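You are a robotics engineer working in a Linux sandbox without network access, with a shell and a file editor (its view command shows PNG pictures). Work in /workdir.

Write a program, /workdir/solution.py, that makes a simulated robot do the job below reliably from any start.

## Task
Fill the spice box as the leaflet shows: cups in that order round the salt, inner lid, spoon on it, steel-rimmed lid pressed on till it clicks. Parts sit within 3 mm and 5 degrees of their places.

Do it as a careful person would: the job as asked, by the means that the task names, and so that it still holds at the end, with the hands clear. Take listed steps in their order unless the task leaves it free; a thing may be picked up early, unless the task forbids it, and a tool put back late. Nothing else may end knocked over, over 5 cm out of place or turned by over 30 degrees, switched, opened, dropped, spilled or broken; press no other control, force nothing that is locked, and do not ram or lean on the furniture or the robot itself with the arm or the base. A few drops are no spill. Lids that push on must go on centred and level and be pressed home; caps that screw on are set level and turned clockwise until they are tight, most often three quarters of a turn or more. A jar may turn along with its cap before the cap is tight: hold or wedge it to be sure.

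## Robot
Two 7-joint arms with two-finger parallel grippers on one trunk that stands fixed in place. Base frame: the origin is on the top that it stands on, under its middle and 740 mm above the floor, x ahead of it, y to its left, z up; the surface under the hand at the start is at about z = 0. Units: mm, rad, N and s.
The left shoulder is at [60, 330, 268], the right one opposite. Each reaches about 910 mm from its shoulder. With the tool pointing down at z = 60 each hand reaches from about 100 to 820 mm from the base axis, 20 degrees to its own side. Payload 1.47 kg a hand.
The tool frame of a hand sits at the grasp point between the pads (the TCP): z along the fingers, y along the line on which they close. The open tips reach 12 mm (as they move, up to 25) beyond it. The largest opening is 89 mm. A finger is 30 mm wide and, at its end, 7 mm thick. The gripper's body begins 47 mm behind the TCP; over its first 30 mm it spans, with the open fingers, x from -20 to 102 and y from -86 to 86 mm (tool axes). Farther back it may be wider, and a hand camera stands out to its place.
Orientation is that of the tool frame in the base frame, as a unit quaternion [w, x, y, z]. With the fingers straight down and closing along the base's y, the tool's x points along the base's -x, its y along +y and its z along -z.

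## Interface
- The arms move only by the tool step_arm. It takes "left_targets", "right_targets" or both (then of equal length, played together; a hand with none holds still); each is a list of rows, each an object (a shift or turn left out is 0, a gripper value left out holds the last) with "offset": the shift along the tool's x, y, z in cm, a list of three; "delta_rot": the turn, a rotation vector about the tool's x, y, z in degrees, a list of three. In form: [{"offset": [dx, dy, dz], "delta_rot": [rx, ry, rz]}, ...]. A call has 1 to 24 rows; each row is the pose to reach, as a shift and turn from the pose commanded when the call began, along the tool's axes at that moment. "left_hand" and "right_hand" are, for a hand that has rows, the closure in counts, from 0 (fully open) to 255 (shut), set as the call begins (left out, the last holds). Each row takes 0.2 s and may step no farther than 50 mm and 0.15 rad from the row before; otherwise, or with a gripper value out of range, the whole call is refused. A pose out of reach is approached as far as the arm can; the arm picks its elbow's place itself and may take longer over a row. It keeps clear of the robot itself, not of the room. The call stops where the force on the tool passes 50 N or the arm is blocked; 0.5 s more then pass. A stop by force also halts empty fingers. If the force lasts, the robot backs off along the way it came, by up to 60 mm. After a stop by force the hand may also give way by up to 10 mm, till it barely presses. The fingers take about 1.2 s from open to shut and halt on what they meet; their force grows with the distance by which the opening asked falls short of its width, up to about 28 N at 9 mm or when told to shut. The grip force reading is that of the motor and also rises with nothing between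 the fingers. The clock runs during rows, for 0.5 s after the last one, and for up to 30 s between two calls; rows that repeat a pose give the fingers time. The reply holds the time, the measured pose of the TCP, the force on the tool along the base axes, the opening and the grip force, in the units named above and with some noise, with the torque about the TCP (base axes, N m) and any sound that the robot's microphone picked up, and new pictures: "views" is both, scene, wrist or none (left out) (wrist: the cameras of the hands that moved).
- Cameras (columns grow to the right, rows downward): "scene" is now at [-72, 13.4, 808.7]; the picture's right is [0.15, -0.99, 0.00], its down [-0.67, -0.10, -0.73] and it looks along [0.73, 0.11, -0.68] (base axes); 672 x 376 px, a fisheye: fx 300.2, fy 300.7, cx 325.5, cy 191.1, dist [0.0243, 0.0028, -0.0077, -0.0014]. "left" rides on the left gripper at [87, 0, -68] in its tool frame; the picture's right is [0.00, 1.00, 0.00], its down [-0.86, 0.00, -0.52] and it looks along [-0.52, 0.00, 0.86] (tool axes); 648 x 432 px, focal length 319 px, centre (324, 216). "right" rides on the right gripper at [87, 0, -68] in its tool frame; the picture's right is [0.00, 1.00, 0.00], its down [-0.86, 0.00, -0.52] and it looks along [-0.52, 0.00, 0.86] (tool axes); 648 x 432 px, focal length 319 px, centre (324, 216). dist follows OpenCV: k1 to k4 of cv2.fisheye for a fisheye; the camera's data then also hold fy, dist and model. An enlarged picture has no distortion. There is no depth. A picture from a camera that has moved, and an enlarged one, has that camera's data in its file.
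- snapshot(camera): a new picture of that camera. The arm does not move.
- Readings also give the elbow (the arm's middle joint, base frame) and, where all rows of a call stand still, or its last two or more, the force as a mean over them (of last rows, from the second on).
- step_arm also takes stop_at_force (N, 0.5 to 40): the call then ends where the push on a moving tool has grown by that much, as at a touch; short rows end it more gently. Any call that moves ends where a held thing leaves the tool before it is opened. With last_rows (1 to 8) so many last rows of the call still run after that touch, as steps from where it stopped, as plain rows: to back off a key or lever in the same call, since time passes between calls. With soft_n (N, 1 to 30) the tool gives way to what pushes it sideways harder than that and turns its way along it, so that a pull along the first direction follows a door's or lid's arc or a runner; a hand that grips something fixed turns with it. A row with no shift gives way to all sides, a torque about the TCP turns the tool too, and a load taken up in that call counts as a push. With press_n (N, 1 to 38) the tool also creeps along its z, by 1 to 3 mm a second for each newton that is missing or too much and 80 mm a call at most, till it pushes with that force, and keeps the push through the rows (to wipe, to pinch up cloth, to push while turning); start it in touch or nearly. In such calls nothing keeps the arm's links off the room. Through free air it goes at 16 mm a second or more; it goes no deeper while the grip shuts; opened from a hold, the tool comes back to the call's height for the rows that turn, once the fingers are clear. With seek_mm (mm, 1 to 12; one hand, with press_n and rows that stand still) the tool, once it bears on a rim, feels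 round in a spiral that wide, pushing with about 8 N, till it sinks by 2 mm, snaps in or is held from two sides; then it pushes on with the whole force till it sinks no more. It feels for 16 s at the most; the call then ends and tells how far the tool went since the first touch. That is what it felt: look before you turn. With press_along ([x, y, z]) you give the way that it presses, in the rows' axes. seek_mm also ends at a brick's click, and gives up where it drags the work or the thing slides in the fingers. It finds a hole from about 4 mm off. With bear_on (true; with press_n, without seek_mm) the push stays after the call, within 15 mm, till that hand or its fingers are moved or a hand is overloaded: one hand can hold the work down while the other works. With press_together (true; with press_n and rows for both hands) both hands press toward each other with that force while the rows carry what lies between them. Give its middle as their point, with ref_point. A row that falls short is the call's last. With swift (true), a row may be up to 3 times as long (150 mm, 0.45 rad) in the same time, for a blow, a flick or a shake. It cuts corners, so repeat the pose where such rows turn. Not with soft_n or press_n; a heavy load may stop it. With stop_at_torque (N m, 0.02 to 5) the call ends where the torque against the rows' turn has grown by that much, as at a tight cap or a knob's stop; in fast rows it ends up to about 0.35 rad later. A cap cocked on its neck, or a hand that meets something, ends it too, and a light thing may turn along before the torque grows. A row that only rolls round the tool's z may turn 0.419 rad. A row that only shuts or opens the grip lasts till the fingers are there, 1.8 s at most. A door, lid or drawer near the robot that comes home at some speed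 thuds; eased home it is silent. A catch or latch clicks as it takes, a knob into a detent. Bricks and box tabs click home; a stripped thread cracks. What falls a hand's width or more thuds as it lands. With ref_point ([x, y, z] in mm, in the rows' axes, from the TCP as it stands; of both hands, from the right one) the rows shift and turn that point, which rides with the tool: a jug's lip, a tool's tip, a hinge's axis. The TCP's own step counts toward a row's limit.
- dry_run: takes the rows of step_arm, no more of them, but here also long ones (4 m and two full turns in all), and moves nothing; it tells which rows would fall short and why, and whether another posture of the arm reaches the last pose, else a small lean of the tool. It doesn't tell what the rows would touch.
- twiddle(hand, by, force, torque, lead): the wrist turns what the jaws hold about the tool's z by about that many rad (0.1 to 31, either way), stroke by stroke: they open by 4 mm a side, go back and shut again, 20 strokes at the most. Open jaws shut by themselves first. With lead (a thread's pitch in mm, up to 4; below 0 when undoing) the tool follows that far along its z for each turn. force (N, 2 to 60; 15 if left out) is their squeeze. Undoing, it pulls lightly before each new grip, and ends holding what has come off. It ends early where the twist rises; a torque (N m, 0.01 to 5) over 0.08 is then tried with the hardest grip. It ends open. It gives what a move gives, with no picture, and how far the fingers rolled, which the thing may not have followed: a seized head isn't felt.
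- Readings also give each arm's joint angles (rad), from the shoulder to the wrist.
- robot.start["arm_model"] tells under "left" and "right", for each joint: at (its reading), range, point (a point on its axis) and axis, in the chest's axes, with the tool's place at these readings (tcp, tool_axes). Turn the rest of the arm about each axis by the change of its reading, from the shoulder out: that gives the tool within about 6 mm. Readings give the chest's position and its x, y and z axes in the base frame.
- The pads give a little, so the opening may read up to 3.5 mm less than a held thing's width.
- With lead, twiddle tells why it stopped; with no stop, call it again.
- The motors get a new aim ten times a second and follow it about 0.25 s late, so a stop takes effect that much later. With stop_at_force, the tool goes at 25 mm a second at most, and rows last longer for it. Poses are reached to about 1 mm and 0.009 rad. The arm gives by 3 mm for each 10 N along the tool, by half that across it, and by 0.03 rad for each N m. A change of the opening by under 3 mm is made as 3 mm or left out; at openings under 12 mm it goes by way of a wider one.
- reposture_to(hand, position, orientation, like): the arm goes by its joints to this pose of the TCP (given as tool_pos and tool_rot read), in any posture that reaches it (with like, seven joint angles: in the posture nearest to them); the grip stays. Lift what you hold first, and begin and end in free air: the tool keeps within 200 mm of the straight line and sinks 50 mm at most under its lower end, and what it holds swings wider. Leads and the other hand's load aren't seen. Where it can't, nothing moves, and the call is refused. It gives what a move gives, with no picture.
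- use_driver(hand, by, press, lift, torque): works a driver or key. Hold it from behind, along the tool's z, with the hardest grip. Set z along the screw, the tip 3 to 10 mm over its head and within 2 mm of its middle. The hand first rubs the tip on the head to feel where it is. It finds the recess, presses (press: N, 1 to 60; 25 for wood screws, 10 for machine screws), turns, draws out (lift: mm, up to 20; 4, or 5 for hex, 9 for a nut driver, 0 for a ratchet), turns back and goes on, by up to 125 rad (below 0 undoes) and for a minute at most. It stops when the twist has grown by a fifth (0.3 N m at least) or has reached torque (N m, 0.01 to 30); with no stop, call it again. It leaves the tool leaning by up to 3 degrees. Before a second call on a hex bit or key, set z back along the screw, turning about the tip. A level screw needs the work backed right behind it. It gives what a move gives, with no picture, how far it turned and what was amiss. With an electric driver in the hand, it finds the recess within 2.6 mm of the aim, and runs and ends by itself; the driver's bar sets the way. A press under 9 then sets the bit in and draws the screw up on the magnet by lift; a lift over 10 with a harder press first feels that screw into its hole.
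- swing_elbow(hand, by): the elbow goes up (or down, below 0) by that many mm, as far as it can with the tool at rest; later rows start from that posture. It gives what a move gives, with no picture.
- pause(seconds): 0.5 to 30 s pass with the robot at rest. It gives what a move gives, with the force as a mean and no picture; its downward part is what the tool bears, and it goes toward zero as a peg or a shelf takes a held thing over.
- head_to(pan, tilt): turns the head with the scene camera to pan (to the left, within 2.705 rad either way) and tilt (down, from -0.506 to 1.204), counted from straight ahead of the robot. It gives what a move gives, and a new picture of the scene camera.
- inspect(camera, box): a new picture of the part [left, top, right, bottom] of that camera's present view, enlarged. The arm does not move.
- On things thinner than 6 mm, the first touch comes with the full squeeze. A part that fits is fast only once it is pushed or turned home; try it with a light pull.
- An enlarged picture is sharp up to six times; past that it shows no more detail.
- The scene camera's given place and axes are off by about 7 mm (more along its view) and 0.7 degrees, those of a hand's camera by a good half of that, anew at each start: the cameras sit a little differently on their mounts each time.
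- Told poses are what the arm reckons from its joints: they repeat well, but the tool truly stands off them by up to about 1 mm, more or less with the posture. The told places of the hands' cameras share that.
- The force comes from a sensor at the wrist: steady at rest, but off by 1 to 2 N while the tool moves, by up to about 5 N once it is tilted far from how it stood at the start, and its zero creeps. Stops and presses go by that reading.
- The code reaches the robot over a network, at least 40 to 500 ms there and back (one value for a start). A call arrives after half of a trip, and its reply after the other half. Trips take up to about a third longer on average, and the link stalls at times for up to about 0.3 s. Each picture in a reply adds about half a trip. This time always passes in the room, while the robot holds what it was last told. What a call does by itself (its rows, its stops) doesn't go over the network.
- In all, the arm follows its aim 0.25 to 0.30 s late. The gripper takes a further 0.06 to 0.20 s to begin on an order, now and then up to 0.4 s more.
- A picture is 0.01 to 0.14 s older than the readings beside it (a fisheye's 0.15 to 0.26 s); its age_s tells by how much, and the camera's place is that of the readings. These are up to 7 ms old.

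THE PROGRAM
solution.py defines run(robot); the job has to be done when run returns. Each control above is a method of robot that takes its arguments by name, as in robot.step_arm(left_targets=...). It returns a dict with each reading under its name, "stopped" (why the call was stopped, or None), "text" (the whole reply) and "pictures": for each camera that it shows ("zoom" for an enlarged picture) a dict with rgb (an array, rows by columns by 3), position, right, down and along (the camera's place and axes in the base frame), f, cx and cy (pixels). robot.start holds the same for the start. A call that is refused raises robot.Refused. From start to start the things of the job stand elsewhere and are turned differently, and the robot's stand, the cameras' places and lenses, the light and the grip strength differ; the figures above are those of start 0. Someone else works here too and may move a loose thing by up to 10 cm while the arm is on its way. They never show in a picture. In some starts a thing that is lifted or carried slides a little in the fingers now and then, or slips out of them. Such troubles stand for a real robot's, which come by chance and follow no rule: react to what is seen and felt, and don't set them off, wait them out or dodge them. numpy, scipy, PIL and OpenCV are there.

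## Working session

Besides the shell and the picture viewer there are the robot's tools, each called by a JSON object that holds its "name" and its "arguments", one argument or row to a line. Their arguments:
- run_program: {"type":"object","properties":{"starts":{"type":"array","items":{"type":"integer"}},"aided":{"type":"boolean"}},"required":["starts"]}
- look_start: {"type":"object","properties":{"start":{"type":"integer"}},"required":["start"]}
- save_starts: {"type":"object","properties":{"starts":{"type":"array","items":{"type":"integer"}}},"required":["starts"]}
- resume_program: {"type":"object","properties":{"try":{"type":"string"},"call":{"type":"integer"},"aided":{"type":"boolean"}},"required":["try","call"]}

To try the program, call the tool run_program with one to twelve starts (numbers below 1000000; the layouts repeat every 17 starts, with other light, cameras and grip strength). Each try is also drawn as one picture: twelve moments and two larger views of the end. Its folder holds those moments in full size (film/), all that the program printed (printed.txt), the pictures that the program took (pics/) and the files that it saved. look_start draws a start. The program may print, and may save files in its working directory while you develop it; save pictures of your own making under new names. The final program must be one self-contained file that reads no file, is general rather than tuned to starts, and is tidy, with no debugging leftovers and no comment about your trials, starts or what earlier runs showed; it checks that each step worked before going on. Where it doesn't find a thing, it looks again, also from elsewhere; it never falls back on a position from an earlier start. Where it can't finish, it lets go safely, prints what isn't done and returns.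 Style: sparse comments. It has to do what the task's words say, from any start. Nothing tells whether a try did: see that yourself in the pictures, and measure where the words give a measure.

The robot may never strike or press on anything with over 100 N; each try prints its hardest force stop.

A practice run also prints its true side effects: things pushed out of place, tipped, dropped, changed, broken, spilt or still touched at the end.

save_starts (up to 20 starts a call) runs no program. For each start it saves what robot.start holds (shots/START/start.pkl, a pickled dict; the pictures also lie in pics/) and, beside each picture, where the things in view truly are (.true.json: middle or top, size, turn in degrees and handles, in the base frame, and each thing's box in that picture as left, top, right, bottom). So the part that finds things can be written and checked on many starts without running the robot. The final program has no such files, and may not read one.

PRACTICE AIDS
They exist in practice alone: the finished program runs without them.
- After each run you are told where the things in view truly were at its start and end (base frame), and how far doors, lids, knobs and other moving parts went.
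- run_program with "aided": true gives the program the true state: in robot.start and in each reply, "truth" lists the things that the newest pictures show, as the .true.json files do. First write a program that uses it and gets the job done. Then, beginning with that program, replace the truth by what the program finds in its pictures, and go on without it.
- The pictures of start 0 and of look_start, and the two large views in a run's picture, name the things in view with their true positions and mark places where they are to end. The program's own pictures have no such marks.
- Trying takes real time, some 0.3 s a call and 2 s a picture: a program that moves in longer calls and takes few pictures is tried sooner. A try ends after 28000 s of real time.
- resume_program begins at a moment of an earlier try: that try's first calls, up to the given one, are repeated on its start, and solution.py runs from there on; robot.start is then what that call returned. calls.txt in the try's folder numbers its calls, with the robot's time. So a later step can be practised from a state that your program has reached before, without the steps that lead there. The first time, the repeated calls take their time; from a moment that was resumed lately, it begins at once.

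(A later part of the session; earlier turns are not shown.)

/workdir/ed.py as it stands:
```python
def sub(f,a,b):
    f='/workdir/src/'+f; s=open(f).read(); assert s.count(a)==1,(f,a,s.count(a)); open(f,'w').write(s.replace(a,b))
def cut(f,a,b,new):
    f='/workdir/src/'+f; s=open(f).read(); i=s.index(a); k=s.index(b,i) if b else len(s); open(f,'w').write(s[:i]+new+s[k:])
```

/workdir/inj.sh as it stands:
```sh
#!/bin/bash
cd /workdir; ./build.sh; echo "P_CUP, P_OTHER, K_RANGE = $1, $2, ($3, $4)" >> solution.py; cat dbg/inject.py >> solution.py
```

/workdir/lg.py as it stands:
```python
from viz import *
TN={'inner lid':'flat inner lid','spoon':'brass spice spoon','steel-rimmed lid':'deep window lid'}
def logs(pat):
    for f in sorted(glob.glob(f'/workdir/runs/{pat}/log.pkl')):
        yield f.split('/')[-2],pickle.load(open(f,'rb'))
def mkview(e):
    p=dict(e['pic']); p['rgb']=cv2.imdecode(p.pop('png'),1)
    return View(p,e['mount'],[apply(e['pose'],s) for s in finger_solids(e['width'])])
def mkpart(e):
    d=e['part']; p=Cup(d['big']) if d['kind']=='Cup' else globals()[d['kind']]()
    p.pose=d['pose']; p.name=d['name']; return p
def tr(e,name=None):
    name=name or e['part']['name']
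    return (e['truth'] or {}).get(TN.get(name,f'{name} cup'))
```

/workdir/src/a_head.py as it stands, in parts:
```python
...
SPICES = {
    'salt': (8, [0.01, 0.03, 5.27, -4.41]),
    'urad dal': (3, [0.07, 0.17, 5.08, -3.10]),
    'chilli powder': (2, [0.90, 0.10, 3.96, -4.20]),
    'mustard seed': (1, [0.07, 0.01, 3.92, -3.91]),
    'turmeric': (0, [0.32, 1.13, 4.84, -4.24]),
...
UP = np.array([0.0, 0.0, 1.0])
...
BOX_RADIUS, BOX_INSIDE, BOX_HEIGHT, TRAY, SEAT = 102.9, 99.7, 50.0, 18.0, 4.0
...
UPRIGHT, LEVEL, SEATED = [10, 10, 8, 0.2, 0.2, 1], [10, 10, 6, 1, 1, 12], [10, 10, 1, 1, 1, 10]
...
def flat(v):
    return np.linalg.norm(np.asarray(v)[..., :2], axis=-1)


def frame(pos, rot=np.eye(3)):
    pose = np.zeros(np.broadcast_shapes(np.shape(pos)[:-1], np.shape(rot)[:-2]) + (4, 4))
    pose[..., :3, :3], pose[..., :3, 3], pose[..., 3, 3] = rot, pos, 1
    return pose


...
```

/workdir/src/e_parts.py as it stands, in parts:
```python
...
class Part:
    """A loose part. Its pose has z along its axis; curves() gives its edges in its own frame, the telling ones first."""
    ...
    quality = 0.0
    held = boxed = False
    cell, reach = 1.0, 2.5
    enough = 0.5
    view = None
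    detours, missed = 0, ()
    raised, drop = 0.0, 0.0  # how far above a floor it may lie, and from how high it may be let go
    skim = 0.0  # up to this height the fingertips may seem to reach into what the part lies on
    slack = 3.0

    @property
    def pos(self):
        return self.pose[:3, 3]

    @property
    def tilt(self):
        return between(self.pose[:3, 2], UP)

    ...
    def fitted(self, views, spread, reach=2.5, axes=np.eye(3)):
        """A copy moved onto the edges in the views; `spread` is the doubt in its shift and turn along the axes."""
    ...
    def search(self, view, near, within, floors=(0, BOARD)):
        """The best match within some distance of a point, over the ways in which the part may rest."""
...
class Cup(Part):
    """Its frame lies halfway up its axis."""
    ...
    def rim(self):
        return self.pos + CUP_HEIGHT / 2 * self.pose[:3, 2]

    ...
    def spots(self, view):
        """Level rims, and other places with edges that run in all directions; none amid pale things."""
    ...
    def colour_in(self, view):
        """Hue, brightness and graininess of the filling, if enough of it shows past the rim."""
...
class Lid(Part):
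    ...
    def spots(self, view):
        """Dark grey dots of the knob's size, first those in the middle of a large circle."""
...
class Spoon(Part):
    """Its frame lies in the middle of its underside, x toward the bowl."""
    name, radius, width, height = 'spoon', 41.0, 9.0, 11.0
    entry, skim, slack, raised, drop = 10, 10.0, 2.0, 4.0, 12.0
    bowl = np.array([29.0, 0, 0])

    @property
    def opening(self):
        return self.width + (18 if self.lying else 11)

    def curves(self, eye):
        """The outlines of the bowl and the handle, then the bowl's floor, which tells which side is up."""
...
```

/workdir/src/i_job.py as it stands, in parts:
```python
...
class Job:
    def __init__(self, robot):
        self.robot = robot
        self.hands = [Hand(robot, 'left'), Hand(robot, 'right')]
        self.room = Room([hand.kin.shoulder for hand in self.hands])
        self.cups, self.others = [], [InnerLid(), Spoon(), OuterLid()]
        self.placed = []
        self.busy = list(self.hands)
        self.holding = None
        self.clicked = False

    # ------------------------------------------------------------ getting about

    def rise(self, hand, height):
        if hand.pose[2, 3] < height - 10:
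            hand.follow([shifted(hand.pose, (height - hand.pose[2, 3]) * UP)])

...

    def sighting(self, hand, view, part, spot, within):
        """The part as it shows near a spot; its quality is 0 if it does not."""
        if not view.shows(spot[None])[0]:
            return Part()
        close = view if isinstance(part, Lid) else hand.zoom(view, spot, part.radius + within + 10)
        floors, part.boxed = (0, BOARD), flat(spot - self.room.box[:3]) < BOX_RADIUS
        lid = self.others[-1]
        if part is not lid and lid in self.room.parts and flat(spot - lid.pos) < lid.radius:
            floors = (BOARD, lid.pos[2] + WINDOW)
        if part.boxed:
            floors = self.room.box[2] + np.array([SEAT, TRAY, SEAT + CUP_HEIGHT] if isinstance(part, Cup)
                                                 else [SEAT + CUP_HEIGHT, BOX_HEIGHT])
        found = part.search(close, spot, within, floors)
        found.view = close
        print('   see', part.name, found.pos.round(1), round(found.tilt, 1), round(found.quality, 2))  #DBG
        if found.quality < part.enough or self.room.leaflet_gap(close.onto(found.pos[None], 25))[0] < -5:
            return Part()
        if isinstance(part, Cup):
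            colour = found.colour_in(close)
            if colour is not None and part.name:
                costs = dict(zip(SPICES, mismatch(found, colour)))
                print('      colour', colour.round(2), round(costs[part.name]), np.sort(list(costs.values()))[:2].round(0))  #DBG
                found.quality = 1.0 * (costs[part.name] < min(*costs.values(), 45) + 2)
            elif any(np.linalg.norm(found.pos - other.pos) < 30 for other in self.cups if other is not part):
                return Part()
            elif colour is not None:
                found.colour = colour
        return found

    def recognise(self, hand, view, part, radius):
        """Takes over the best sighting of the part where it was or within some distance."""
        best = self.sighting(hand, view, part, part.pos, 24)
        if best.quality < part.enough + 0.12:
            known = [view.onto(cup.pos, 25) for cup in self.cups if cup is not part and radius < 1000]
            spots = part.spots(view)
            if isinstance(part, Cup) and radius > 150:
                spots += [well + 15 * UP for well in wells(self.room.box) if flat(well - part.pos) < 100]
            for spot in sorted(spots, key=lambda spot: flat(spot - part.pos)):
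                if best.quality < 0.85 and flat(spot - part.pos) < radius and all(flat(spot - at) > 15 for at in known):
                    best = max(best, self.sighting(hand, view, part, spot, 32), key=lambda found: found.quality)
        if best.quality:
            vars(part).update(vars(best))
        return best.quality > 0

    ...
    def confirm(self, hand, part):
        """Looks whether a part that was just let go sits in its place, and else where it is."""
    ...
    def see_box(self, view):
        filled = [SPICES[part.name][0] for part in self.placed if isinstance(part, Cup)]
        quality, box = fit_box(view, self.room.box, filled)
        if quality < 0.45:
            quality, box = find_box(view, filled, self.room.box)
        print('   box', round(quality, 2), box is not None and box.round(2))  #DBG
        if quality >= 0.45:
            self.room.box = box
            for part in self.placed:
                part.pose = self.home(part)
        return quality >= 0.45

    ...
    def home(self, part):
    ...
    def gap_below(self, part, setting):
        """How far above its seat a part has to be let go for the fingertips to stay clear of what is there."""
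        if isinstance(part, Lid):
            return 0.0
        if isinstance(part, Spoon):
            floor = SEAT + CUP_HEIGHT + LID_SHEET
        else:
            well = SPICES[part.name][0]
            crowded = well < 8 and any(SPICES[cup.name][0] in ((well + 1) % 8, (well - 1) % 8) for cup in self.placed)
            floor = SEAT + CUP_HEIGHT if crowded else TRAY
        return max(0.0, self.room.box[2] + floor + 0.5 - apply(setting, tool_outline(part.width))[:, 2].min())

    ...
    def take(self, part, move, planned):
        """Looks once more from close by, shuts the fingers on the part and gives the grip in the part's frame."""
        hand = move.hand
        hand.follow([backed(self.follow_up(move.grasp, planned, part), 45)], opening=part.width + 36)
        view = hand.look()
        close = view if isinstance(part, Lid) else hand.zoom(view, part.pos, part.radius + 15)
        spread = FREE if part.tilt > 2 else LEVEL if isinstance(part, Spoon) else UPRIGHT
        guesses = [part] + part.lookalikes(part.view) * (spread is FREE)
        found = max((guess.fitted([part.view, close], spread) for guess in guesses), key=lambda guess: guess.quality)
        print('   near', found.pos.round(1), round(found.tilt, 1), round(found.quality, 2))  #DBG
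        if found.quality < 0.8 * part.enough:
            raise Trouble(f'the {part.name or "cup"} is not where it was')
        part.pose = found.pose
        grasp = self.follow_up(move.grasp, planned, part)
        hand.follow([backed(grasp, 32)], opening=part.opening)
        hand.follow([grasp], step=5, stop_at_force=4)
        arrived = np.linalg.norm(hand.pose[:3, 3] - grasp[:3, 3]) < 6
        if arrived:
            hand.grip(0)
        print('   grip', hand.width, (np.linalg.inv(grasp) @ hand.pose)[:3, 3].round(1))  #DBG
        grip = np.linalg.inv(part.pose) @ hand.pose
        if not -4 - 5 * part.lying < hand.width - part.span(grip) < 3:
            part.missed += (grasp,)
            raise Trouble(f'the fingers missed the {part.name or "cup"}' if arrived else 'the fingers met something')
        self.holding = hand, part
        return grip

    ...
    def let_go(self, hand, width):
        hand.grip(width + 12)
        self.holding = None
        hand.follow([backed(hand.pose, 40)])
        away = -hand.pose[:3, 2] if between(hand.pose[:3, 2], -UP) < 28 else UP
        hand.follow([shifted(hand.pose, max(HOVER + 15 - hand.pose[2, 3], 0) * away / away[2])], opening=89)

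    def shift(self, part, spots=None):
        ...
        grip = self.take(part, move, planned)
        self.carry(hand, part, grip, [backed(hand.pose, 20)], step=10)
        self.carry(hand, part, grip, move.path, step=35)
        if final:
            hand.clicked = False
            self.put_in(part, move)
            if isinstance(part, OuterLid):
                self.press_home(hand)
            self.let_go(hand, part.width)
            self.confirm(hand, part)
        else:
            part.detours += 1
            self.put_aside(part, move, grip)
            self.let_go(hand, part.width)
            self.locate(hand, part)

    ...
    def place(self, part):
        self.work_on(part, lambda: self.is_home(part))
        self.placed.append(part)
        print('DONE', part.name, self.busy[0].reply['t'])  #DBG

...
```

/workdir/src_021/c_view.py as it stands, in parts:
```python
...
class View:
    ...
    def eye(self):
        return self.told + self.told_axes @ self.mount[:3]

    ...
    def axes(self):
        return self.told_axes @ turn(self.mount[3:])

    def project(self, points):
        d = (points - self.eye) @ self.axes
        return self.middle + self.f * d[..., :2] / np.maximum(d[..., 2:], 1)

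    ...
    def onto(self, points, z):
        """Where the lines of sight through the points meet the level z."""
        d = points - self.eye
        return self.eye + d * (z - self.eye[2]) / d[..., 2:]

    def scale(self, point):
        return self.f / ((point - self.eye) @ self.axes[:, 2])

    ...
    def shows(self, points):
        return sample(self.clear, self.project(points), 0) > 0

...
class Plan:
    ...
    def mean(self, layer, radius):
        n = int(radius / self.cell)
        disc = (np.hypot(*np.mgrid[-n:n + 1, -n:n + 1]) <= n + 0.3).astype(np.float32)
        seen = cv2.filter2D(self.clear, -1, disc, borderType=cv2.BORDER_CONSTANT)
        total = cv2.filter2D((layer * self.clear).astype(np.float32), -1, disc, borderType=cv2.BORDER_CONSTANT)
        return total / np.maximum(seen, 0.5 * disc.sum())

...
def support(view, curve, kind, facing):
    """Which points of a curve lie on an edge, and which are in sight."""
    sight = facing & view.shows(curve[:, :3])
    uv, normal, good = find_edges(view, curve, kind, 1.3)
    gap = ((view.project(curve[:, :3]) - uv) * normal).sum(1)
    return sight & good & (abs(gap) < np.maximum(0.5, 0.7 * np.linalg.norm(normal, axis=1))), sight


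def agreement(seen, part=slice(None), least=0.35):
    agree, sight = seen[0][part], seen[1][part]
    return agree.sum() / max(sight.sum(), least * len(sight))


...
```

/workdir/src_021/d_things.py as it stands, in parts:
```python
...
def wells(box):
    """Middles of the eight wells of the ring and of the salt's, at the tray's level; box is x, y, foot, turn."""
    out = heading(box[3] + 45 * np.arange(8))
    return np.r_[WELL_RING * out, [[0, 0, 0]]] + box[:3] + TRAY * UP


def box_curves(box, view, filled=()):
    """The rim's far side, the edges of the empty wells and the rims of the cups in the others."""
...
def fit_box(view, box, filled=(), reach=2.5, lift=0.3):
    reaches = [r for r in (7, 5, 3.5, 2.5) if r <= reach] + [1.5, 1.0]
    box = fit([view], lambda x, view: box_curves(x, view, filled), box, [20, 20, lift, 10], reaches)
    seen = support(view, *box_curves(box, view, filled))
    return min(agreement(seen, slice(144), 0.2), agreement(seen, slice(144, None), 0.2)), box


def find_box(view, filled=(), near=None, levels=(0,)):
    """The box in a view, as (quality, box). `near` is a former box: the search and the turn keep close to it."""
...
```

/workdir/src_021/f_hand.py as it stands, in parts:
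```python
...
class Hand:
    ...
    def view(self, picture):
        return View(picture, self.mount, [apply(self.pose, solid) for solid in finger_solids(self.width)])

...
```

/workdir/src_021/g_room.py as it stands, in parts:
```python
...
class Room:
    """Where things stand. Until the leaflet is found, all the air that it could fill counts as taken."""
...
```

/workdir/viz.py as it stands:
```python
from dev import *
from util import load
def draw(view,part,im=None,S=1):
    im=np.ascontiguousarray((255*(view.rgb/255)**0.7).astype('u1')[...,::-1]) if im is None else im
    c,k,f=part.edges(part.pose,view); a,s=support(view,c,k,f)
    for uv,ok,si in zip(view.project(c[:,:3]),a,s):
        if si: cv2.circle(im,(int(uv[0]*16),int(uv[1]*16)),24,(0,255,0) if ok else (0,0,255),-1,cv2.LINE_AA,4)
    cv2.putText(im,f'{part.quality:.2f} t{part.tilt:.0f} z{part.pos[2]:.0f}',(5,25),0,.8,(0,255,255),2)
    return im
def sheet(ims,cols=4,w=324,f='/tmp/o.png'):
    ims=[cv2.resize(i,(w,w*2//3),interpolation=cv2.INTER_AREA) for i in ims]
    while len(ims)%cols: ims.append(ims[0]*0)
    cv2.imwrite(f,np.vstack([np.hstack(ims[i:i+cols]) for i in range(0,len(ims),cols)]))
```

```bash
cd /workdir && grep -v "colour\|spot" runs/022_start162/printed.txt | awk '/plan cumin/{f=1} f' | awk '/plan inner/{exit} 1' | cut -c1-230 | grep -v "^ *$" | head -150; grep -B6 "not where it was" runs/022*/printed.txt | grep -v colour | cut -c1-160
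```

```text
 plan cumin seed True left 1.8 side 210 lean 0 [ 0.3  0.   0.   2.2 -0.   0.9 -2.4]
   see cumin seed [493.5 217.3  30.1] 0.1 0.86
   near [493.4 217.   30.3] 0.2 0.86
   grip 43.6 [ 0.   0.1 -0. ]
INJECT cumin seed 4 545.5
Trying again: injected slip
   see cumin seed [387.5 197.3  33.2] 0.1 0.84
   see cumin seed [341.2 217.8  32.3] 2.0 0.93
   see cumin seed [421.5 141.6  35.6] 86.6 0.49
   see cumin seed [296.1 195.3  78.4] 152.9 0.73
   see cumin seed [339.2  81.5  32.2] 2.7 0.92
 plan cumin seed False left 7.9 side 62 lean 11 [ 0.4 -0.5 -0.1  2.6  0.1  1.2  1.4]
   out of reach left hand would fall short: row 13, 14 (row 13: the arm would meet the other arm; short by 13.0 mm and 0.052 rad; another posture of the arm reaches the last pose)
 plan cumin seed False left 8.4 side 48 lean 14 [ 0.5 -0.3  0.   2.5 -0.   1.2  1.4]
   see cumin seed [295.7 197.8  38.6] 4.1 0.76
   see cumin seed [341.7 216.5  31.8] 0.0 0.92
   see cumin seed [333.7  60.6  33. ] 81.6 0.53
   see cumin seed [294.9 196.1  42.7] 0.0 0.85
   see cumin seed [341.9 217.2  31.1] 0.7 0.96
   see cumin seed [277.2 149.4  53.4] 150.4 0.54
   see cumin seed [341.7 217.1  31.2] 0.0 0.96
   see cumin seed [388.7 197.1  31.7] 0.0 1.0
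   see cumin seed [340.   81.6  31.3] 0.0 0.82
   see cumin seed [581.5 263.6  24.8] 0.9 0.54
   see cumin seed [294.7 196.3  42.6] 0.0 0.81
   see cumin seed [277.5 150.1  54.5] 151.8 0.55
   see cumin seed [341.9 217.2  31.9] 0.0 0.93
   see cumin seed [388.8 197.2  31.8] 0.0 0.91
   see cumin seed [339.6  80.8  30.1] 2.6 0.94
   see cumin seed [569.2 156.4  20.2] 89.5 0.46
   see cumin seed [291.1 195.2  38.2] 10.8 0.82
   see cumin seed [294.4 198.1  55.1] 15.6 0.91
   see cumin seed [278.7 146.1  74.4] 147.5 0.56
   see cumin seed [340.9 217.1  31.3] 0.0 0.94
   see cumin seed [339.1  81.5  31.6] 0.0 0.82
   see cumin seed [341.8  82.1  49.2] 16.6 0.85
   see cumin seed [580.6 242.   28.4] 18.7 0.64
   see cumin seed [292.7 193.7  41.3] 15.6 0.81
   see cumin seed [296.5 199.2  58.6] 0.6 0.73
   see cumin seed [296.5 199.3  58.5] 0.7 0.73
   see cumin seed [340.4 217.   45.4] 0.0 0.79
   see cumin seed [279.  164.5  83.5] 148.9 0.53
   see cumin seed [340.9 217.1  29.6] 0.0 0.88
   see cumin seed [338.2 154.2  80.9] 126.9 0.67
   see cumin seed [387.9 197.   30.2] 0.0 0.96
   see cumin seed [388.  196.9  29.7] 0.0 0.95
   see cumin seed [290.9 101.8  30.2] 0.0 0.85
   see cumin seed [339.1  81.8  31.4] 0.0 0.77
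 plan cumin seed False left 9.7 side 3 lean 43 [ 0.3  0.4 -0.   1.6  0.2  1.8  0.3]
   out of reach left hand would fall short: row 13, 14 (row 13: joint 7 at its end (1 is at the shoulder); short by 1.0 mm and 0.157 rad; another posture of the arm reaches the last pose)
 plan cumin seed False left 10.0 side 3 lean 49 [ 0.3  0.6 -0.   1.4  0.3  1.9  0.3]
   out of reach left hand would fall short: row 13, 14 (row 13: joint 7 at its end (1 is at the shoulder); short by 0.0 mm and 0.105 rad; another posture of the arm reaches the last pose)
 plan cumin seed False left 5.4 side 3 lean 1 [ 0.6 -0.4 -0.   2.6  0.   1.   0.6]
   see cumin seed [360.6 150.8  79.8] 0.0 0.79
   see cumin seed [341.3 216.9  31.6] 1.4 0.91
   see cumin seed [341.8 216.3  32.4] 0.1 0.94
   see cumin seed [341.9 216.3  32.6] 0.1 0.93
   see cumin seed [342.9  84.2  39.1] 2.1 0.85
   see cumin seed [349.3  89.   59.9] 145.2 0.92
   see cumin seed [346.4 146.1  70.8] 118.2 0.68
   see cumin seed [292.1 145.   71. ] 178.2 0.72
   see cumin seed [341.9 217.1  32.2] 0.0 0.9
   see cumin seed [ 293.  -205.6   38.7] 94.8 0.43
 plan cumin seed False left 10.1 side 30 lean 27 [ 0.4 -0.2 -0.1  2.4  0.3  1.3  0.7]
   see cumin seed [299.4 154.3  58.6] 146.4 0.74
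   see cumin seed [344.7 217.1  36. ] 3.5 0.87
   see cumin seed [323.8  49.4  37.6] 29.6 0.48
   see cumin seed [341.4  83.3  34.4] 0.1 0.88
 plan cumin seed False left 11.0 side 183 lean 12 [ 0.6 -0.3 -0.   2.5  0.1  1.1 -2.5]
   see cumin seed [331.3 147.7  79.3] 44.3 0.85
   see cumin seed [331.8 208.2  60.1] 144.4 0.84
   see cumin seed [280.5 150.5  71.3] 148.6 0.53
   see cumin seed [275.3 147.2  50.5] 149.4 0.62
   see cumin seed [292.8 103.   40.7] 0.0 0.77
   see cumin seed [342.1 217.6  31.1] 1.4 0.86
   see cumin seed [341.9 217.   32.5] 0.0 0.88
   see cumin seed [389.1 197.1  32.1] 1.5 0.96
   see cumin seed [274.9 147.3  53.4] 144.8 0.55
   see cumin seed [275.5 147.8  51.2] 148.1 0.6
   see cumin seed [294.2 102.6  54.6] 7.9 0.93
   see cumin seed [342.2 217.5  32.4] 0.0 0.87
   see cumin seed [342.2 217.4  32.5] 0.0 0.88
   see cumin seed [389.5 102.3  31.6] 0.0 0.95
   see cumin seed [389.  197.4  32.5] 0.0 0.95
   see cumin seed [392.9 100.2  34. ] 15.4 0.85
   see cumin seed [274.4 146.8  50.3] 145.4 0.55
   see cumin seed [274.8 146.6  50.6] 147.0 0.67
   see cumin seed [292.4 102.9  40.6] 0.0 0.83
   see cumin seed [341.2 217.1  31.9] 0.0 0.89
   see cumin seed [341.2 217.1  31.9] 0.0 0.88
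   see cumin seed [388.7 101.8  30.5] 0.0 0.95
Trying again: there was no way to take the cumin seed
   see cumin seed [274.4 146.6  51.6] 144.4 0.61
   see cumin seed [292.4 102.9  40.7] 0.0 0.84
   see cumin seed [341.2 217.1  31.8] 0.0 0.89
   see cumin seed [388.7 101.8  30.4] 0.0 0.95
   see cumin seed [281.5 143.1  71.1] 177.8 0.73
   see cumin seed [277.9 148.7  73.4] 149.1 0.58
   see cumin seed [294.  194.8  43.2] 0.0 0.73
   see cumin seed [342.  216.8  33.1] 0.0 0.89
   see cumin seed [389.1 101.8  32.7] 0.0 0.96
   see cumin seed [389.3 197.1  32.1] 1.6 0.91
 plan cumin seed False left 10.0 side 15 lean 24 [ 0.5 -0.2 -0.1  2.3  0.2  1.3  0.6]
   see cumin seed [288.9 144.   54.5] 138.0 0.49
   see cumin seed [326.4  65.4  34.8] 81.0 0.44
   see cumin seed [342.1 216.4  32.4] 0.0 0.95
   see cumin seed [343.2  84.6  37.7] 1.7 0.86
   see cumin seed [354.7  96.4  66.5] 141.8 0.73
 plan cumin seed False left 10.4 side 59 lean 10 [ 0.7 -0.1  0.   2.3 -0.1  1.1  1.8]
   out of reach left hand would fall short: row 12, 13, 14 (row 12: the arm would meet the robot's body; short by 4.0 mm and 1.484 rad; another posture of the arm reaches the last pose)
 plan cumin seed False left 10.7 side 35 lean 14 [ 0.7 -0.5  0.1  2.7 -0.1  0.7  1.4]
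   see cumin seed [343.7  88.6  56. ] 149.7 0.88
   see cumin seed [389.1 102.   32.7] 0.0 0.86
   see cumin seed [340.1  81.9  32.9] 0.1 0.86
   see cumin seed [341.2  81.3  42.1] 0.0 0.8
   see cumin seed [281.9 146.7  54.7] 145.3 0.61
   see cumin seed [297.4 195.2  40.3] 4.0 0.83
   see cumin seed [577.4 167.   19.9] 88.0 0.5
   see cumin seed [340.   82.8  31.1] 0.0 0.9
   see cumin seed [389.3 103.   31.6] 0.0 0.98
   see cumin seed [295.2 135.6  73.3] 177.0 0.86
 plan cumin seed False left 9.0 side 60 lean 22 [ 0.5 -0.5 -0.2  2.6  0.3  1.1  1.2]
   see cumin seed [293.3 103.9  34.3] 0.1 0.89
   see cumin seed [337.1  49.5  32.8] 88.9 0.44
   see cumin seed [276.9 147.9  63.3] 143.0 0.69
   see cumin seed [275.  150.4  46.4] 146.8 0.66
   see cumin seed [291.  105.7  38.9] 13.6 0.84
   see cumin seed [296.7 194.9  41.5] 6.2 0.84
   see cumin seed [342.  217.1  32.7] 0.0 0.86
   see cumin seed [346.9 210.8  56.9] 23.7 0.74
   see cumin seed [562.9 155.   33.6] 86.2 0.46
 plan cumin seed False left 11.4 side 125 lean 12 [ 0.6 -0.5 -0.1  2.6  0.2  1.1  2.6]
   see cumin seed [291.8 119.8  54.7] 112.3 0.72
   see cumin seed [341.9 217.   32.9] 0.0 0.88
   see cumin seed [339.2  83.2  34.5] 0.1 0.86
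   see cumin seed [340.   81.6  32.8] 1.3 0.91
   see cumin seed [279.1 149.   76.4] 148.0 0.58
   see cumin seed [276.2 148.1  72.8] 144.9 0.68
   see cumin seed [342.3 217.   32.4] 1.0 0.88
   see cumin seed [342.  216.8  32.8] 0.0 0.87
 plan cumin seed False left 8.8 side 124 lean 11 [ 0.6 -0.5 -0.1  2.7  0.2  1.1  2.6]
   see cumin seed [291.5 103.3  34.5] 0.1 0.86
   see cumin seed [341.7 216.9  33. ] 0.1 0.88
   see cumin seed [291.6 103.3  34.3] 0.1 0.82
   see cumin seed [340.1  81.3  32.6] 1.4 0.87
   see cumin seed [276.1 148.6  74. ] 144.5 0.58
   see cumin seed [275.7 148.5  71.5] 145.1 0.66
   see cumin seed [342.  216.9  32.7] 0.0 0.85
   see cumin seed [342.  216.8  33. ] 0.0 0.87
   see cumin seed [389.4 197.2  31.8] 1.9 0.93
runs/022_start158/printed.txt-   confirm [-0.8 -0.2 -0.4] 0.6 0.87
runs/022_start158/printed.txt-DONE chilli powder 242.1
runs/022_start158/printed.txt- plan mustard seed True left 1.2 side 45 lean 0 [ 1.  -0.4 -0.   2.7  0.   0.9  1.8]
runs/022_start158/printed.txt-   see mustard seed [234.2  63.9  29. ] 0.1 0.89
runs/022_start158/printed.txt-   near [234.2  63.9  29.1] 0.1 0.33
runs/022_start158/printed.txt:Trying again: the mustard seed is not where it was
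--
runs/022_start161/printed.txt-   red lentil [180.  23.  18.] 0 [  8. 130.] 8.0
runs/022_start161/printed.txt-   urad dal [ 226. -404.   23.] 0 [ 0. 21.] 0.0
runs/022_start161/printed.txt- plan salt True left 2.4 side -45 lean 12 [ 0.7 -0.7  0.   2.8 -0.   1.2 -0.1]
runs/022_start161/printed.txt-   see salt [205.  207.   29.3] 1.0 0.84
runs/022_start161/printed.txt-   near [205.1 207.   29.4] 1.0 0.1
runs/022_start161/printed.txt:Trying again: the salt is not where it was
--
runs/022_start169/printed.txt-   confirm [ 0.3  0.7 -0.4] 0.6 0.9
runs/022_start169/printed.txt-DONE mustard seed 368.1
runs/022_start169/printed.txt- plan turmeric True right 3.8 side -15 lean 12 [-0.4 -0.6  0.   2.8 -0.   1.2 -0.1]
runs/022_start169/printed.txt-   see turmeric [ 247.  -411.4   28.9] 1.3 0.94
runs/022_start169/printed.txt-   near [ 247.2 -411.5   29.1] 1.3 0.13
runs/022_start169/printed.txt:Trying again: the turmeric is not where it was
--
runs/022_start170/printed.txt-   down 0.2 0.0 True [-0.   0.8] [0.1, 0.3, 0.3]
runs/022_start170/printed.txt-   confirm [-0.2  0.  -0.1] 0.9 0.77
runs/022_start170/printed.txt-DONE urad dal 193.3
runs/022_start170/printed.txt- plan chilli powder False left 6.5 side -14 lean 31 [ 0.4 -0.4  0.   2.6 -0.   1.4  0.2]
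runs/022_start170/printed.txt-   see chilli powder [184.9 295.3  24.7] 26.8 0.93
runs/022_start170/printed.txt-   near [181.8 296.4  22.2] 26.5 0.38
runs/022_start170/printed.txt:Trying again: the chilli powder is not where it was
--
runs/022_start170/printed.txt-   confirm [ 0.1  0.9 -0.6] 0.2 0.9
runs/022_start170/printed.txt-DONE coriander seed 378.8
runs/022_start170/printed.txt- plan cardamom True right 3.9 side -45 lean 1 [ 0.6  0.2  0.   2.  -0.   0.9  1.4]
runs/022_start170/printed.txt-   see cardamom [495.7 -66.5  30.3] 0.1 0.86
runs/022_start170/printed.txt-   near [495.6 -66.5  30.2] 0.2 0.03
runs/022_start170/printed.txt:Trying again: the cardamom is not where it was
```

```bash
cd /workdir && cat > t47.py <<'E'
from lg import *
ims=[]
for r,L in logs('022_start162'):
    n=0; last=None
    for e in L:
        if e['part'] and e['part']['name']=='cumin seed' and e['t']>545 and e['stack'][0]=='look':
            v=mkview(e); t=tr(e); 
            if t is None: continue
            c=np.array(t['centre'])
            print(e['t'],e['stack'][1:3],t['centre'],t['tilt'],t['yaw'],v.eye.round(0),e['part']['pose'][:3,3].round(0))
            if n<6 and e['t']>545+n*40:
                n+=1
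                im=np.ascontiguousarray((255*(v.rgb/255)**0.7).astype('u1')[...,::-1]); k=v.scale(c)*110
                ims.append(cv2.getRectSubPix(im,(int(3*k),int(2*k)),tuple(map(float,v.project(c)))))
sheet(ims,3,520)
E
python3 t47.py;  grep -v "colour\|spot\|   see" runs/022_start162/printed.txt | awk '/plan cumin/{f=1} f' | awk '/plan inner/{exit} 1' | cut -c1-160 | tail -32
```

```text
549.0 ['locate', 'work_on'] [410.0, 152.0, 67.0] 99 -12.0 [303. 157. 244.] [384. 181.  25.]
574.1 ['locate', 'shift'] [410.0, 152.0, 67.0] 99 -12.0 [384. 231. 253.] [296. 195.  78.]
583.7 ['look_down', 'locate'] [410.0, 152.0, 67.0] 99 -12.0 [355. 163. 400.] [296. 195.  78.]
599.7 ['look_down', 'locate'] [410.0, 152.0, 67.0] 99 -12.0 [353. 159. 401.] [296. 195.  78.]
616.4 ['look_down', 'locate'] [410.0, 152.0, 67.0] 99 -12.0 [359. 163. 401.] [296. 195.  78.]
637.0 ['look_down', 'overviews'] [410.0, 152.0, 67.0] 99 -12.0 [352. 223. 479.] [296. 195.  78.]
681.4 ['locate', 'shift'] [410.0, 152.0, 67.0] 99 -12.0 [429. 158. 251.] [338. 154.  81.]
701.0 ['look_down', 'locate'] [410.0, 152.0, 67.0] 99 -12.0 [395. 119. 401.] [338. 154.  81.]
716.0 ['locate', 'shift'] [410.0, 152.0, 67.0] 99 -12.0 [429. 222. 204.] [292. 145.  71.]
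733.3 ['locate', 'shift'] [410.0, 152.0, 67.0] 99 -12.0 [251. 134. 252.] [299. 154.  59.]
746.3 ['look_down', 'locate'] [410.0, 152.0, 67.0] 99 -12.0 [354. 115. 401.] [299. 154.  59.]
767.9 ['look_down', 'locate'] [410.0, 152.0, 67.0] 99 -12.0 [352. 111. 401.] [299. 154.  59.]
791.2 ['look_down', 'locate'] [410.0, 152.0, 67.0] 99 -12.0 [358. 114. 400.] [299. 154.  59.]
791.2 ['locate', 'work_on'] [410.0, 152.0, 67.0] 99 -12.0 [358. 114. 400.] [275. 147.  51.]
810.0 ['look_down', 'locate'] [410.0, 152.0, 67.0] 99 -12.0 [326. 103. 401.] [275. 147.  51.]
832.3 ['locate', 'shift'] [410.0, 152.0, 67.0] 99 -12.0 [429. 178. 209.] [282. 143.  71.]
851.5 ['locate', 'shift'] [410.0, 152.0, 67.0] 99 -12.0 [382. 162. 254.] [355.  96.  67.]
859.5 ['look_down', 'locate'] [410.0, 152.0, 67.0] 99 -12.0 [408.  55. 400.] [355.  96.  67.]
876.6 ['look_down', 'locate'] [410.0, 152.0, 67.0] 99 -12.0 [406.  52. 400.] [355.  96.  67.]
886.5 ['locate', 'shift'] [410.0, 152.0, 67.0] 99 -12.0 [371. 260. 214.] [295. 136.  73.]
891.8 ['look_down', 'locate'] [410.0, 152.0, 67.0] 99 -12.0 [348.  93. 400.] [295. 136.  73.]
920.7 ['locate', 'shift'] [410.0, 152.0, 67.0] 99 -12.0 [261. 234. 240.] [277. 148.  63.]
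931.2 ['look_down', 'locate'] [410.0, 152.0, 67.0] 99 -12.0 [329. 105. 400.] [277. 148.  63.]
947.1 ['locate', 'shift'] [410.0, 152.0, 67.0] 99 -12.0 [255. 236. 248.] [276. 148.  73.]
958.1 ['look_down', 'locate'] [410.0, 152.0, 67.0] 99 -12.0 [328. 105. 401.] [276. 148.  73.]
958.1 ['locate', 'work_on'] [410.0, 152.0, 67.0] 99 -12.0 [328. 106. 401.] [413. 153.  69.]
984.8 ['locate', 'shift'] [410.0, 152.0, 67.0] 99 -12.0 [269. -14. 169.] [410. 151.  75.]
996.9 ['take', 'shift'] [410.0, 152.0, 67.0] 99 -12.0 [304.  28. 114.] [410. 152.  67.]
1018.2 ['locate', 'shift'] [329.0, -40.0, 29.0] 0 -166.0 [395. -44. 283.] [330. -41.  30.]
1028.4 ['locate', 'shift'] [329.0, -40.0, 29.0] 0 -166.0 [253.  -2. 230.] [330. -40.  29.]
1030.3 ['take', 'shift'] [329.0, -40.0, 29.0] 0 -166.0 [253.  -1. 173.] [329. -40.  29.]
1041.2 ['line_up', 'put_in'] [274.0, 150.0, 95.0] 1 -137.0 [187. 147. 195.] [273. 150.  96.]
1049.6 ['confirm', 'shift'] [273.0, 150.0, 33.0] 0 -142.0 [191. 147. 247.] [273. 150.  46.]
1055.7 ['confirm', 'review'] [273.0, 150.0, 33.0] 0 -142.0 [339. 152. 330.] [273. 150.  33.]
 plan cumin seed False left 11.0 side 183 lean 12 [ 0.6 -0.3 -0.   2.5  0.1  1.1 -2.5]
Trying again: there was no way to take the cumin seed
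 plan cumin seed False left 10.0 side 15 lean 24 [ 0.5 -0.2 -0.1  2.3  0.2  1.3  0.6]
 plan cumin seed False left 10.4 side 59 lean 10 [ 0.7 -0.1  0.   2.3 -0.1  1.1  1.8]
   out of reach left hand would fall short: row 12, 13, 14 (row 12: the arm would meet the robot's body; short by 4.0 mm and 1.484 rad; another posture of the a
 plan cumin seed False left 10.7 side 35 lean 14 [ 0.7 -0.5  0.1  2.7 -0.1  0.7  1.4]
 plan cumin seed False left 9.0 side 60 lean 22 [ 0.5 -0.5 -0.2  2.6  0.3  1.1  1.2]
 plan cumin seed False left 11.4 side 125 lean 12 [ 0.6 -0.5 -0.1  2.6  0.2  1.1  2.6]
 plan cumin seed False left 8.8 side 124 lean 11 [ 0.6 -0.5 -0.1  2.7  0.2  1.1  2.6]
Trying again: the cumin seed could not be lined up
 plan cumin seed False left 10.0 side 229 lean 42 [ 0.9 -0.   0.2  2.3 -0.7  1.3 -0.8]
   near [410.2 151.2  67.3] 98.4 0.88
   grip 43.6 [ 0.1  0.7 -0.3]
   aside [ 0.5 -0.2  1.1]
 plan cumin seed True right 1.3 side 150 lean 0 [ 0.8 -0.2 -0.   2.4  0.   0.9 -1.8]
   near [328.9 -39.9  29.6] 0.2 0.84
   grip 42.9 [-0.1  0.   0.2]
   in hand [-0.6 -0.4  0.9] 1.1 0.85
   box 0.58 [340.39 149.2   12.25  -0.4 ]
   down -0.3 13.3 False [-0.   0.2] [0.4, -1.0, 0.0]
   confirm [ 0.1 -0.4 -0.7] 0.3 0.88
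DONE cumin seed 1049.6
   box 0.63 [340.36 148.94  12.04  -0.86]
   confirm [ 0.5 -0.4 -0.3] 0.4 0.84
   confirm [ 0.2 -0.1  0. ] 0.2 0.84
   confirm [ 0.1 -0.1 -1.4] 0.9 0.95
   confirm [-0.2 -0.5 -0.4] 0.5 0.87
   confirm [-0.4  0.4 -0.1] 0.2 0.82
   confirm [ 0.3 -0.3 -0.3] 0.2 0.87
   confirm [ 0.2 -0.6 -1.2] 0.1 0.99
   confirm [ 0.  -0.8 -0.4] 0.2 0.87
   confirm [ 1.4  0.8 -0.3] 0.3 0.83
```

View /tmp/o.png

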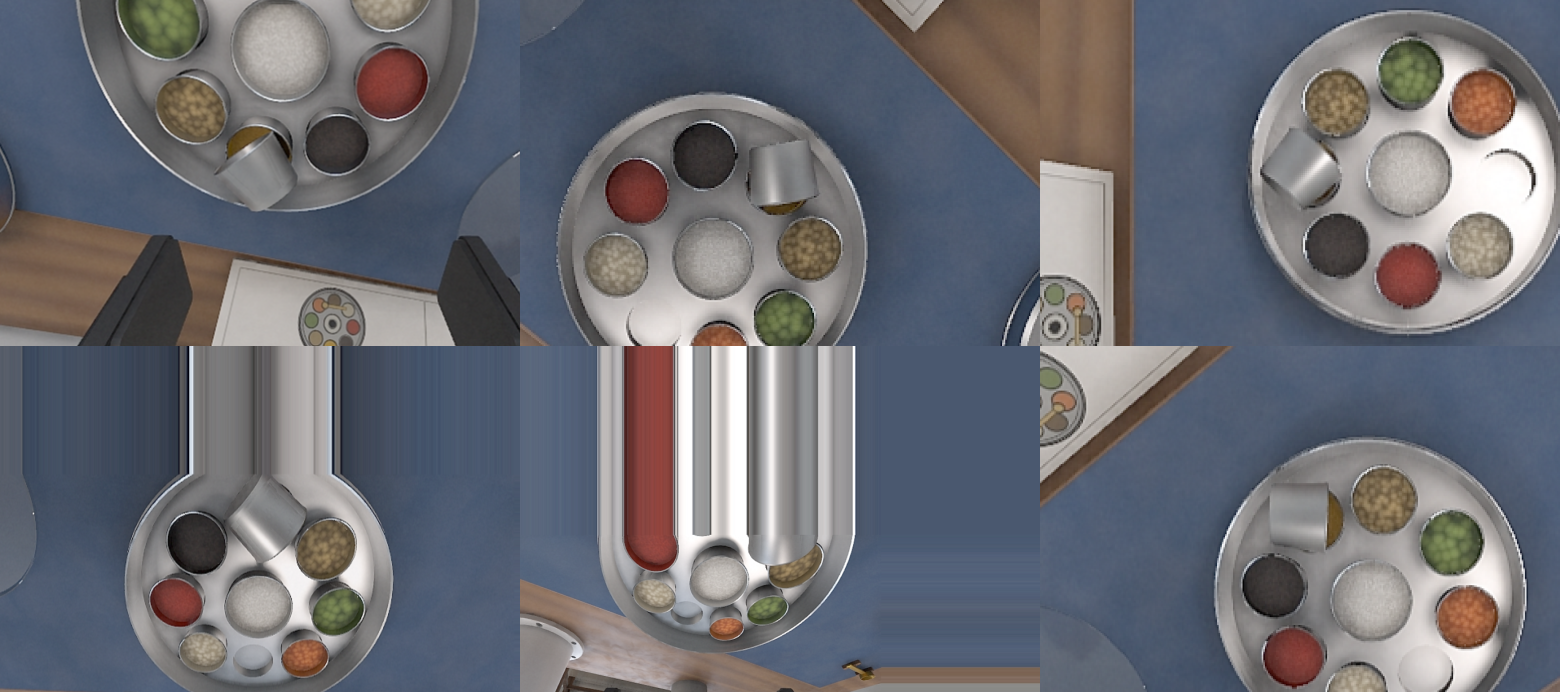

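```bash
cd /workdir && cat > t48.py <<'E'
from lg import *
from multiprocessing import Pool
cv2.setNumThreads(1)
def one(run):
  out=[]
  for r,L in logs(run):
    last=None
    for e in L:
        if e['stack'][0]!='look' or 'locate' not in e['stack'] or not e['part'] or e['part']['kind']!='Cup' or not e['truth'] or not e['part']['name']: continue
        t=tr(e)
        if t is None: continue
        v=mkview(e); box=e['box']; c=np.array(t['centre'],float)
        if not v.shows(box[None,:3])[0]: continue
        filled=[SPICES[n][0] for n in e['placed']]
        q,b=fit_box(v,box,filled)
        seen=support(v,*box_curves(b,v,filled))
        for k,w in enumerate(wells(box)):
            top=w+20*UP*(k in filled)
            a=agreement(seen,slice(144+32*k,176+32*k),0.6)
            d=flat(v.onto(c,top[2])-top)
            out.append((k in filled,a,d,q,t['tilt'],v.shows(top[None])[0],v.eye[2]))
  return out
if __name__=='__main__':
    with Pool(2) as P: R=np.array(sum(P.map(one,[f.split('/')[-1] for f in glob.glob('runs/02[012]_*')]),[]),float)
    for f in (0,1):
        for lo,hi in ((0,10),(10,20),(20,30),(30,45),(45,9999)):
            k=(R[:,0]==f)&(R[:,2]>=lo)&(R[:,2]<hi)&(R[:,5]>0)
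            if k.any(): print('filled',f,'dist',lo,hi,k.sum(),np.percentile(R[k,1],[5,25,50,75,95,100]).round(2),'>.6',(R[k,1]>.6).mean().round(2),'>.7',(R[k,1]>.7).mean().round(2))
E
OMP_NUM_THREADS=1 python3 t48.py
```

```text
filled 0 dist 0 10 55 [0.28 0.34 0.4  0.5  0.59 0.64] >.6 0.04 >.7 0.0
filled 0 dist 10 20 1 [0.53 0.53 0.53 0.53 0.53 0.53] >.6 0.0 >.7 0.0
filled 0 dist 45 9999 1152 [0.   0.72 0.88 0.94 1.   1.  ] >.6 0.84 >.7 0.76
filled 1 dist 0 10 20 [0.06 0.12 0.16 0.25 0.32 0.38] >.6 0.0 >.7 0.0
filled 1 dist 10 20 4 [0.28 0.28 0.37 0.49 0.55 0.56] >.6 0.0 >.7 0.0
filled 1 dist 20 30 2 [0.57 0.59 0.61 0.63 0.65 0.66] >.6 0.5 >.7 0.0
filled 1 dist 30 45 9 [0.32 0.56 0.59 0.62 0.74 0.78] >.6 0.44 >.7 0.11
filled 1 dist 45 9999 783 [0.22 0.44 0.62 0.78 0.97 1.  ] >.6 0.51 >.7 0.37
```

```bash
cd /workdir && cat > t49.py <<'E'
from lg import *
from multiprocessing import Pool
cv2.setNumThreads(1)
def one(run):
  out=[]
  for r,L in logs(run):
    last=None
    for e in L:
        if e['stack'][0]!='look' or 'locate' not in e['stack'] or not e['part'] or e['part']['kind']!='Cup' or not e['truth'] or not e['part']['name']: continue
        t=tr(e)
        if t is None or e['stack'][1:3]==['locate','shift'] and t['tilt']<30: continue
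        v=mkview(e); box=e['box']; c=np.array(t['centre'],float)
        for n,o in e['truth'].items():
            if 'cup' not in n or o is t or o['tilt']>3: continue
            cup=Cup('salt' in n); cup.pose=frame(np.array(o['centre'],float))
            if not v.shows(cup.rim[None])[0]: continue
            out.append((n[:-4] in e['placed'],cup.fitted([v],SEATED).quality,flat(v.onto(c,cup.rim[2])-cup.rim)))
  return out
if __name__=='__main__':
    with Pool(2) as P: R=np.array(sum(P.map(one,[f.split('/')[-1] for f in glob.glob('runs/02[012]_*')]),[]),float)
    for f in (0,1):
        for lo,hi in ((0,10),(10,20),(20,30),(30,45),(45,9999)):
            k=(R[:,0]==f)&(R[:,2]>=lo)&(R[:,2]<hi)
            if k.any(): print('placed',f,'dist',lo,hi,k.sum(),np.percentile(R[k,1],[5,25,50,75,95,100]).round(2),'>.65',(R[k,1]>.65).mean().round(2),'>.72',(R[k,1]>.72).mean().round(2))
E
OMP_NUM_THREADS=1 python3 t49.py
```

```text
placed 0 dist 30 45 2 [0.84 0.85 0.86 0.87 0.88 0.88] >.65 1.0 >.72 1.0
placed 0 dist 45 9999 499 [0.74 0.83 0.86 0.89 0.93 0.96] >.65 0.98 >.72 0.96
placed 1 dist 0 10 19 [0.3  0.34 0.35 0.39 0.45 0.46] >.65 0.0 >.72 0.0
placed 1 dist 10 20 4 [0.4  0.41 0.41 0.46 0.55 0.57] >.65 0.0 >.72 0.0
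placed 1 dist 20 30 1 [0.65 0.65 0.65 0.65 0.65 0.65] >.65 1.0 >.72 0.0
placed 1 dist 30 45 6 [0.48 0.61 0.64 0.68 0.69 0.69] >.65 0.33 >.72 0.0
placed 1 dist 45 9999 454 [0.45 0.59 0.69 0.8  0.88 0.94] >.65 0.59 >.72 0.42
```

```bash
cd /workdir && cat > /tmp/e.py <<'E'
import sys; sys.path.insert(0,'/workdir')
from ed import *
sub('i_job.py','''    def sighting(self, hand''','''    def accounted_for(self, view, part, point):
        """Whether the view shows just what is known to be at a point: another cup or an empty well."""
        def covers(place):
            return flat(view.onto(point, place[2]) - place) < 20

        for k, well in enumerate(wells(self.room.box)):
            if k not in self.filled and covers(well):
                seen = support(view, *box_curves(fit_box(view, self.room.box, self.filled)[1], view, self.filled))
                if agreement(seen, slice(144 + 32 * k, 176 + 32 * k), 0.6) > 0.7:
                    return True
        return any(covers(cup.rim) and cup.fitted([view], SEATED).quality > 0.6 for cup in self.cups if cup is not part)

    def sighting(self, hand''')
sub('i_job.py','''            elif any(np.linalg.norm(found.pos - other.pos) < 30 for other in self.cups if other is not part):
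                return Part()
''','''            elif (any(np.linalg.norm(found.pos - other.pos) < 30 for other in self.cups if other is not part)
                  or self.accounted_for(close, part, found.pos)):
                return Part()
''')
cut('i_job.py','''            known = [view.onto(cup.pos, 25)''','''        if best.quality:
''','''            spots = part.spots(view)
            if isinstance(part, Cup):
                spots += list(wells(self.room.box) + 25 * UP)
            for spot in sorted(spots, key=lambda spot: flat(spot - part.pos)):
                if best.quality < 0.85 and flat(spot - part.pos) < radius and not self.accounted_for(view, part, spot):
                    best = max(best, self.sighting(hand, view, part, spot, 32), key=lambda found: found.quality)
''')
sub('i_job.py','''        filled = [SPICES[part.name][0] for part in self.placed if isinstance(part, Cup)]
        quality, box = fit_box(view, self.room.box, filled)
        if quality < 0.45:
            quality, box = find_box(view, filled, self.room.box)
''','''        quality, box = fit_box(view, self.room.box, self.filled)
        if quality < 0.45:
            quality, box = find_box(view, self.filled, self.room.box)
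''')
sub('i_job.py','''        self.clicked = False

    # ---''','''        self.clicked = False

    @property
    def filled(self):
        return [SPICES[part.name][0] for part in self.placed if isinstance(part, Cup)]

    # ---''')
sub('i_job.py','''crowded = well < 8 and any(SPICES[cup.name][0] in ((well + 1) % 8, (well - 1) % 8) for cup in self.placed)''','''crowded = well < 8 and any((well + step) % 8 in self.filled for step in (1, -1))''')
sub('i_job.py','''        print('   grip', hand.width, (np.linalg.inv(grasp) @ hand.pose)[:3, 3].round(1))  #DBG
        grip = np.linalg.inv(part.pose) @ hand.pose
''','''        print('   grip', hand.width, (np.linalg.inv(grasp) @ hand.pose)[:3, 3].round(1))  #DBG
        off = (np.linalg.inv(grasp) @ hand.pose)[:3, 3] * [1, 0, 1]  # the pads centre what they take
        grip = np.linalg.inv(part.pose) @ grasp @ frame(off)
''')
sub('i_job.py','''            self.let_go(hand, part.width)
            self.confirm(hand, part)
''','''            self.let_go(hand, part.width)
            part.slack = min(part.slack + 0.3, Part.slack)
            self.confirm(hand, part)
''')
sub('e_parts.py','entry, skim, slack, raised, drop = 10, 10.0, 2.0, 4.0, 12.0','entry, skim, slack, raised, drop = 10, 10.0, 1.3, 4.0, 12.0')
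sub('e_parts.py','''    slack = 3.0
''','''    slack = 3.0  # how far from its place it may sit; a smaller value is eased with each try
''')
E
python3 /tmp/e.py; cat > t50.py <<'E'
from lg import *
from multiprocessing import Pool
cv2.setNumThreads(1)
def job(e):
    j=Job.__new__(Job); j.room=Room([]); j.room.box=e['box']; j.cups=[]; j.placed=[]
    for n,o in e['truth'].items():
        if 'cup' in n and o['tilt']<3 and n[:-4]!=e['part']['name']:
            cup=Cup('salt' in n); cup.name=n[:-4]; cup.pose=frame(np.array(o['centre'],float)); j.cups.append(cup)
    for n in e['placed']:
        cup=next((c for c in j.cups if c.name==n),None)
        if cup is None: cup=Cup(n=='salt'); cup.name=n; j.cups.append(cup)
        cup.pose=j.home(cup); j.placed.append(cup)
    return j
def one(run):
  out=[]
  for r,L in logs(run):
    for e in L:
        if e['stack'][:2]!=['zoom','sighting'] or e['part']['kind']!='Cup' or not e['truth'] or not e['part']['name']: continue
        v=mkview(e); box=e['box']; at=v.onto(v.eye+v.axes[:,2],50)
        if flat(at-box[:3])>BOX_RADIUS: continue
        p=mkpart(e); p.boxed=True; p.pose=None; t=tr(e)
        f=p.search(v,at,32,box[2]+np.array([SEAT,TRAY,38]))
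        if f.quality<.66 or f.colour_in(v) is not None: continue
        true=t is not None and flat(v.onto(np.array(t['centre'],float),f.pos[2])-f.pos)<10
        j=job(e)
        out.append((r,e['t'],true,round(f.quality,2),round(f.tilt),j.accounted_for(v,p,f.pos),any(np.linalg.norm(f.pos-o.pos)<30 for o in j.cups)))
  return out
if __name__=='__main__':
    with Pool(2) as P: R=sum(P.map(one,[f.split('/')[-1] for f in glob.glob('runs/02[012]_*')],1),[])
    for r in sorted(R,key=lambda r:r[2]): print(*r)
E
time OMP_NUM_THREADS=1 python3 t50.py
```

```text
020_start135 313.3 False 0.68 179 True True
020_start135 319.7 False 0.67 177 True False
020_start135 458.3 False 0.68 154 False False
022_start161 332.1 False 0.76 143 False True
022_start170 563.0 False 0.82 147 True False
022_start170 563.0 False 0.81 150 True True
022_start168 518.9 False 0.69 6 False True
022_start162 330.1 False 0.68 117 False False
022_start162 549.0 False 0.8 148 True False
022_start162 549.0 False 0.76 154 True False
022_start162 599.7 False 0.73 173 True True
022_start162 681.4 False 0.82 176 True False
022_start162 701.0 False 0.68 118 True False
022_start162 701.0 False 0.74 180 True True
022_start162 746.3 False 0.69 147 False False
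022_start162 767.9 False 0.88 159 True True
022_start162 810.0 False 0.69 178 True False
020_start135 306.9 True 0.86 114 False False
020_start135 306.9 True 0.93 116 False False
020_start131 322.6 True 0.97 82 False False
021_start141 350.5 True 0.68 144 False False
022_start162 549.0 True 0.84 111 False False
022_start162 549.0 True 0.68 87 True True
real	7m44.559s
user	11m40.629s
sys	0m1.859s
```

```bash
cd /workdir && cat > /tmp/e.py <<'E'
import sys; sys.path.insert(0,'/workdir')
from ed import *
sub('i_job.py','''            if isinstance(part, Cup):
                spots += list(wells(self.room.box) + 25 * UP)
            for spot in sorted(spots, key=lambda spot: flat(spot - part.pos)):
                if best.quality < 0.85 and flat(spot - part.pos) < radius and not self.accounted_for(view, part, spot):
''','''            if isinstance(part, Cup):
                spots = [spot for spot in [*spots, *wells(self.room.box) + 25 * UP] if not self.accounted_for(view, part, spot)]
            for spot in sorted(spots, key=lambda spot: flat(spot - part.pos)):
                if best.quality < 0.85 and flat(spot - part.pos) < radius:
''')
E
python3 /tmp/e.py; ./inj.sh 0.16 0.6 3 9; cat t25.py
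```

```text
1741 solution.py
from lg import *
import re
for r,L in logs(sys.argv[1]):
    txt=open(f'runs/{r}/printed.txt').read()
    for m in re.finditer(r'INJECT (.*) (\d+) ([\d.]+)\n',txt):
        n,t=m.group(1),float(m.group(3)); T=[(tr(e,n),e['box']) for e in L if e['t']>t+0.6 and tr(e,n)]
        rest=txt[m.end():]; d=re.search(r'(DONE|FAILED) '+n+r' (.*)',rest)
        tries=rest[:d.start()].count('Trying') if d else -1
        c=np.array(T[0][0]['centre']) if T else None
        print(r[9:],n[:9],'k',m.group(2),'rel box',T and (c[:2]-T[0][1][:2]).round(0),'r',T and round(flat(c-T[0][1][:3])),'z',T and c[2],'tilt',T and T[0][0]['tilt'],d and d.group(1),tries,d and (round(float(d.group(2).split()[0])-t) if d.group(1)=='DONE' else ''))
```

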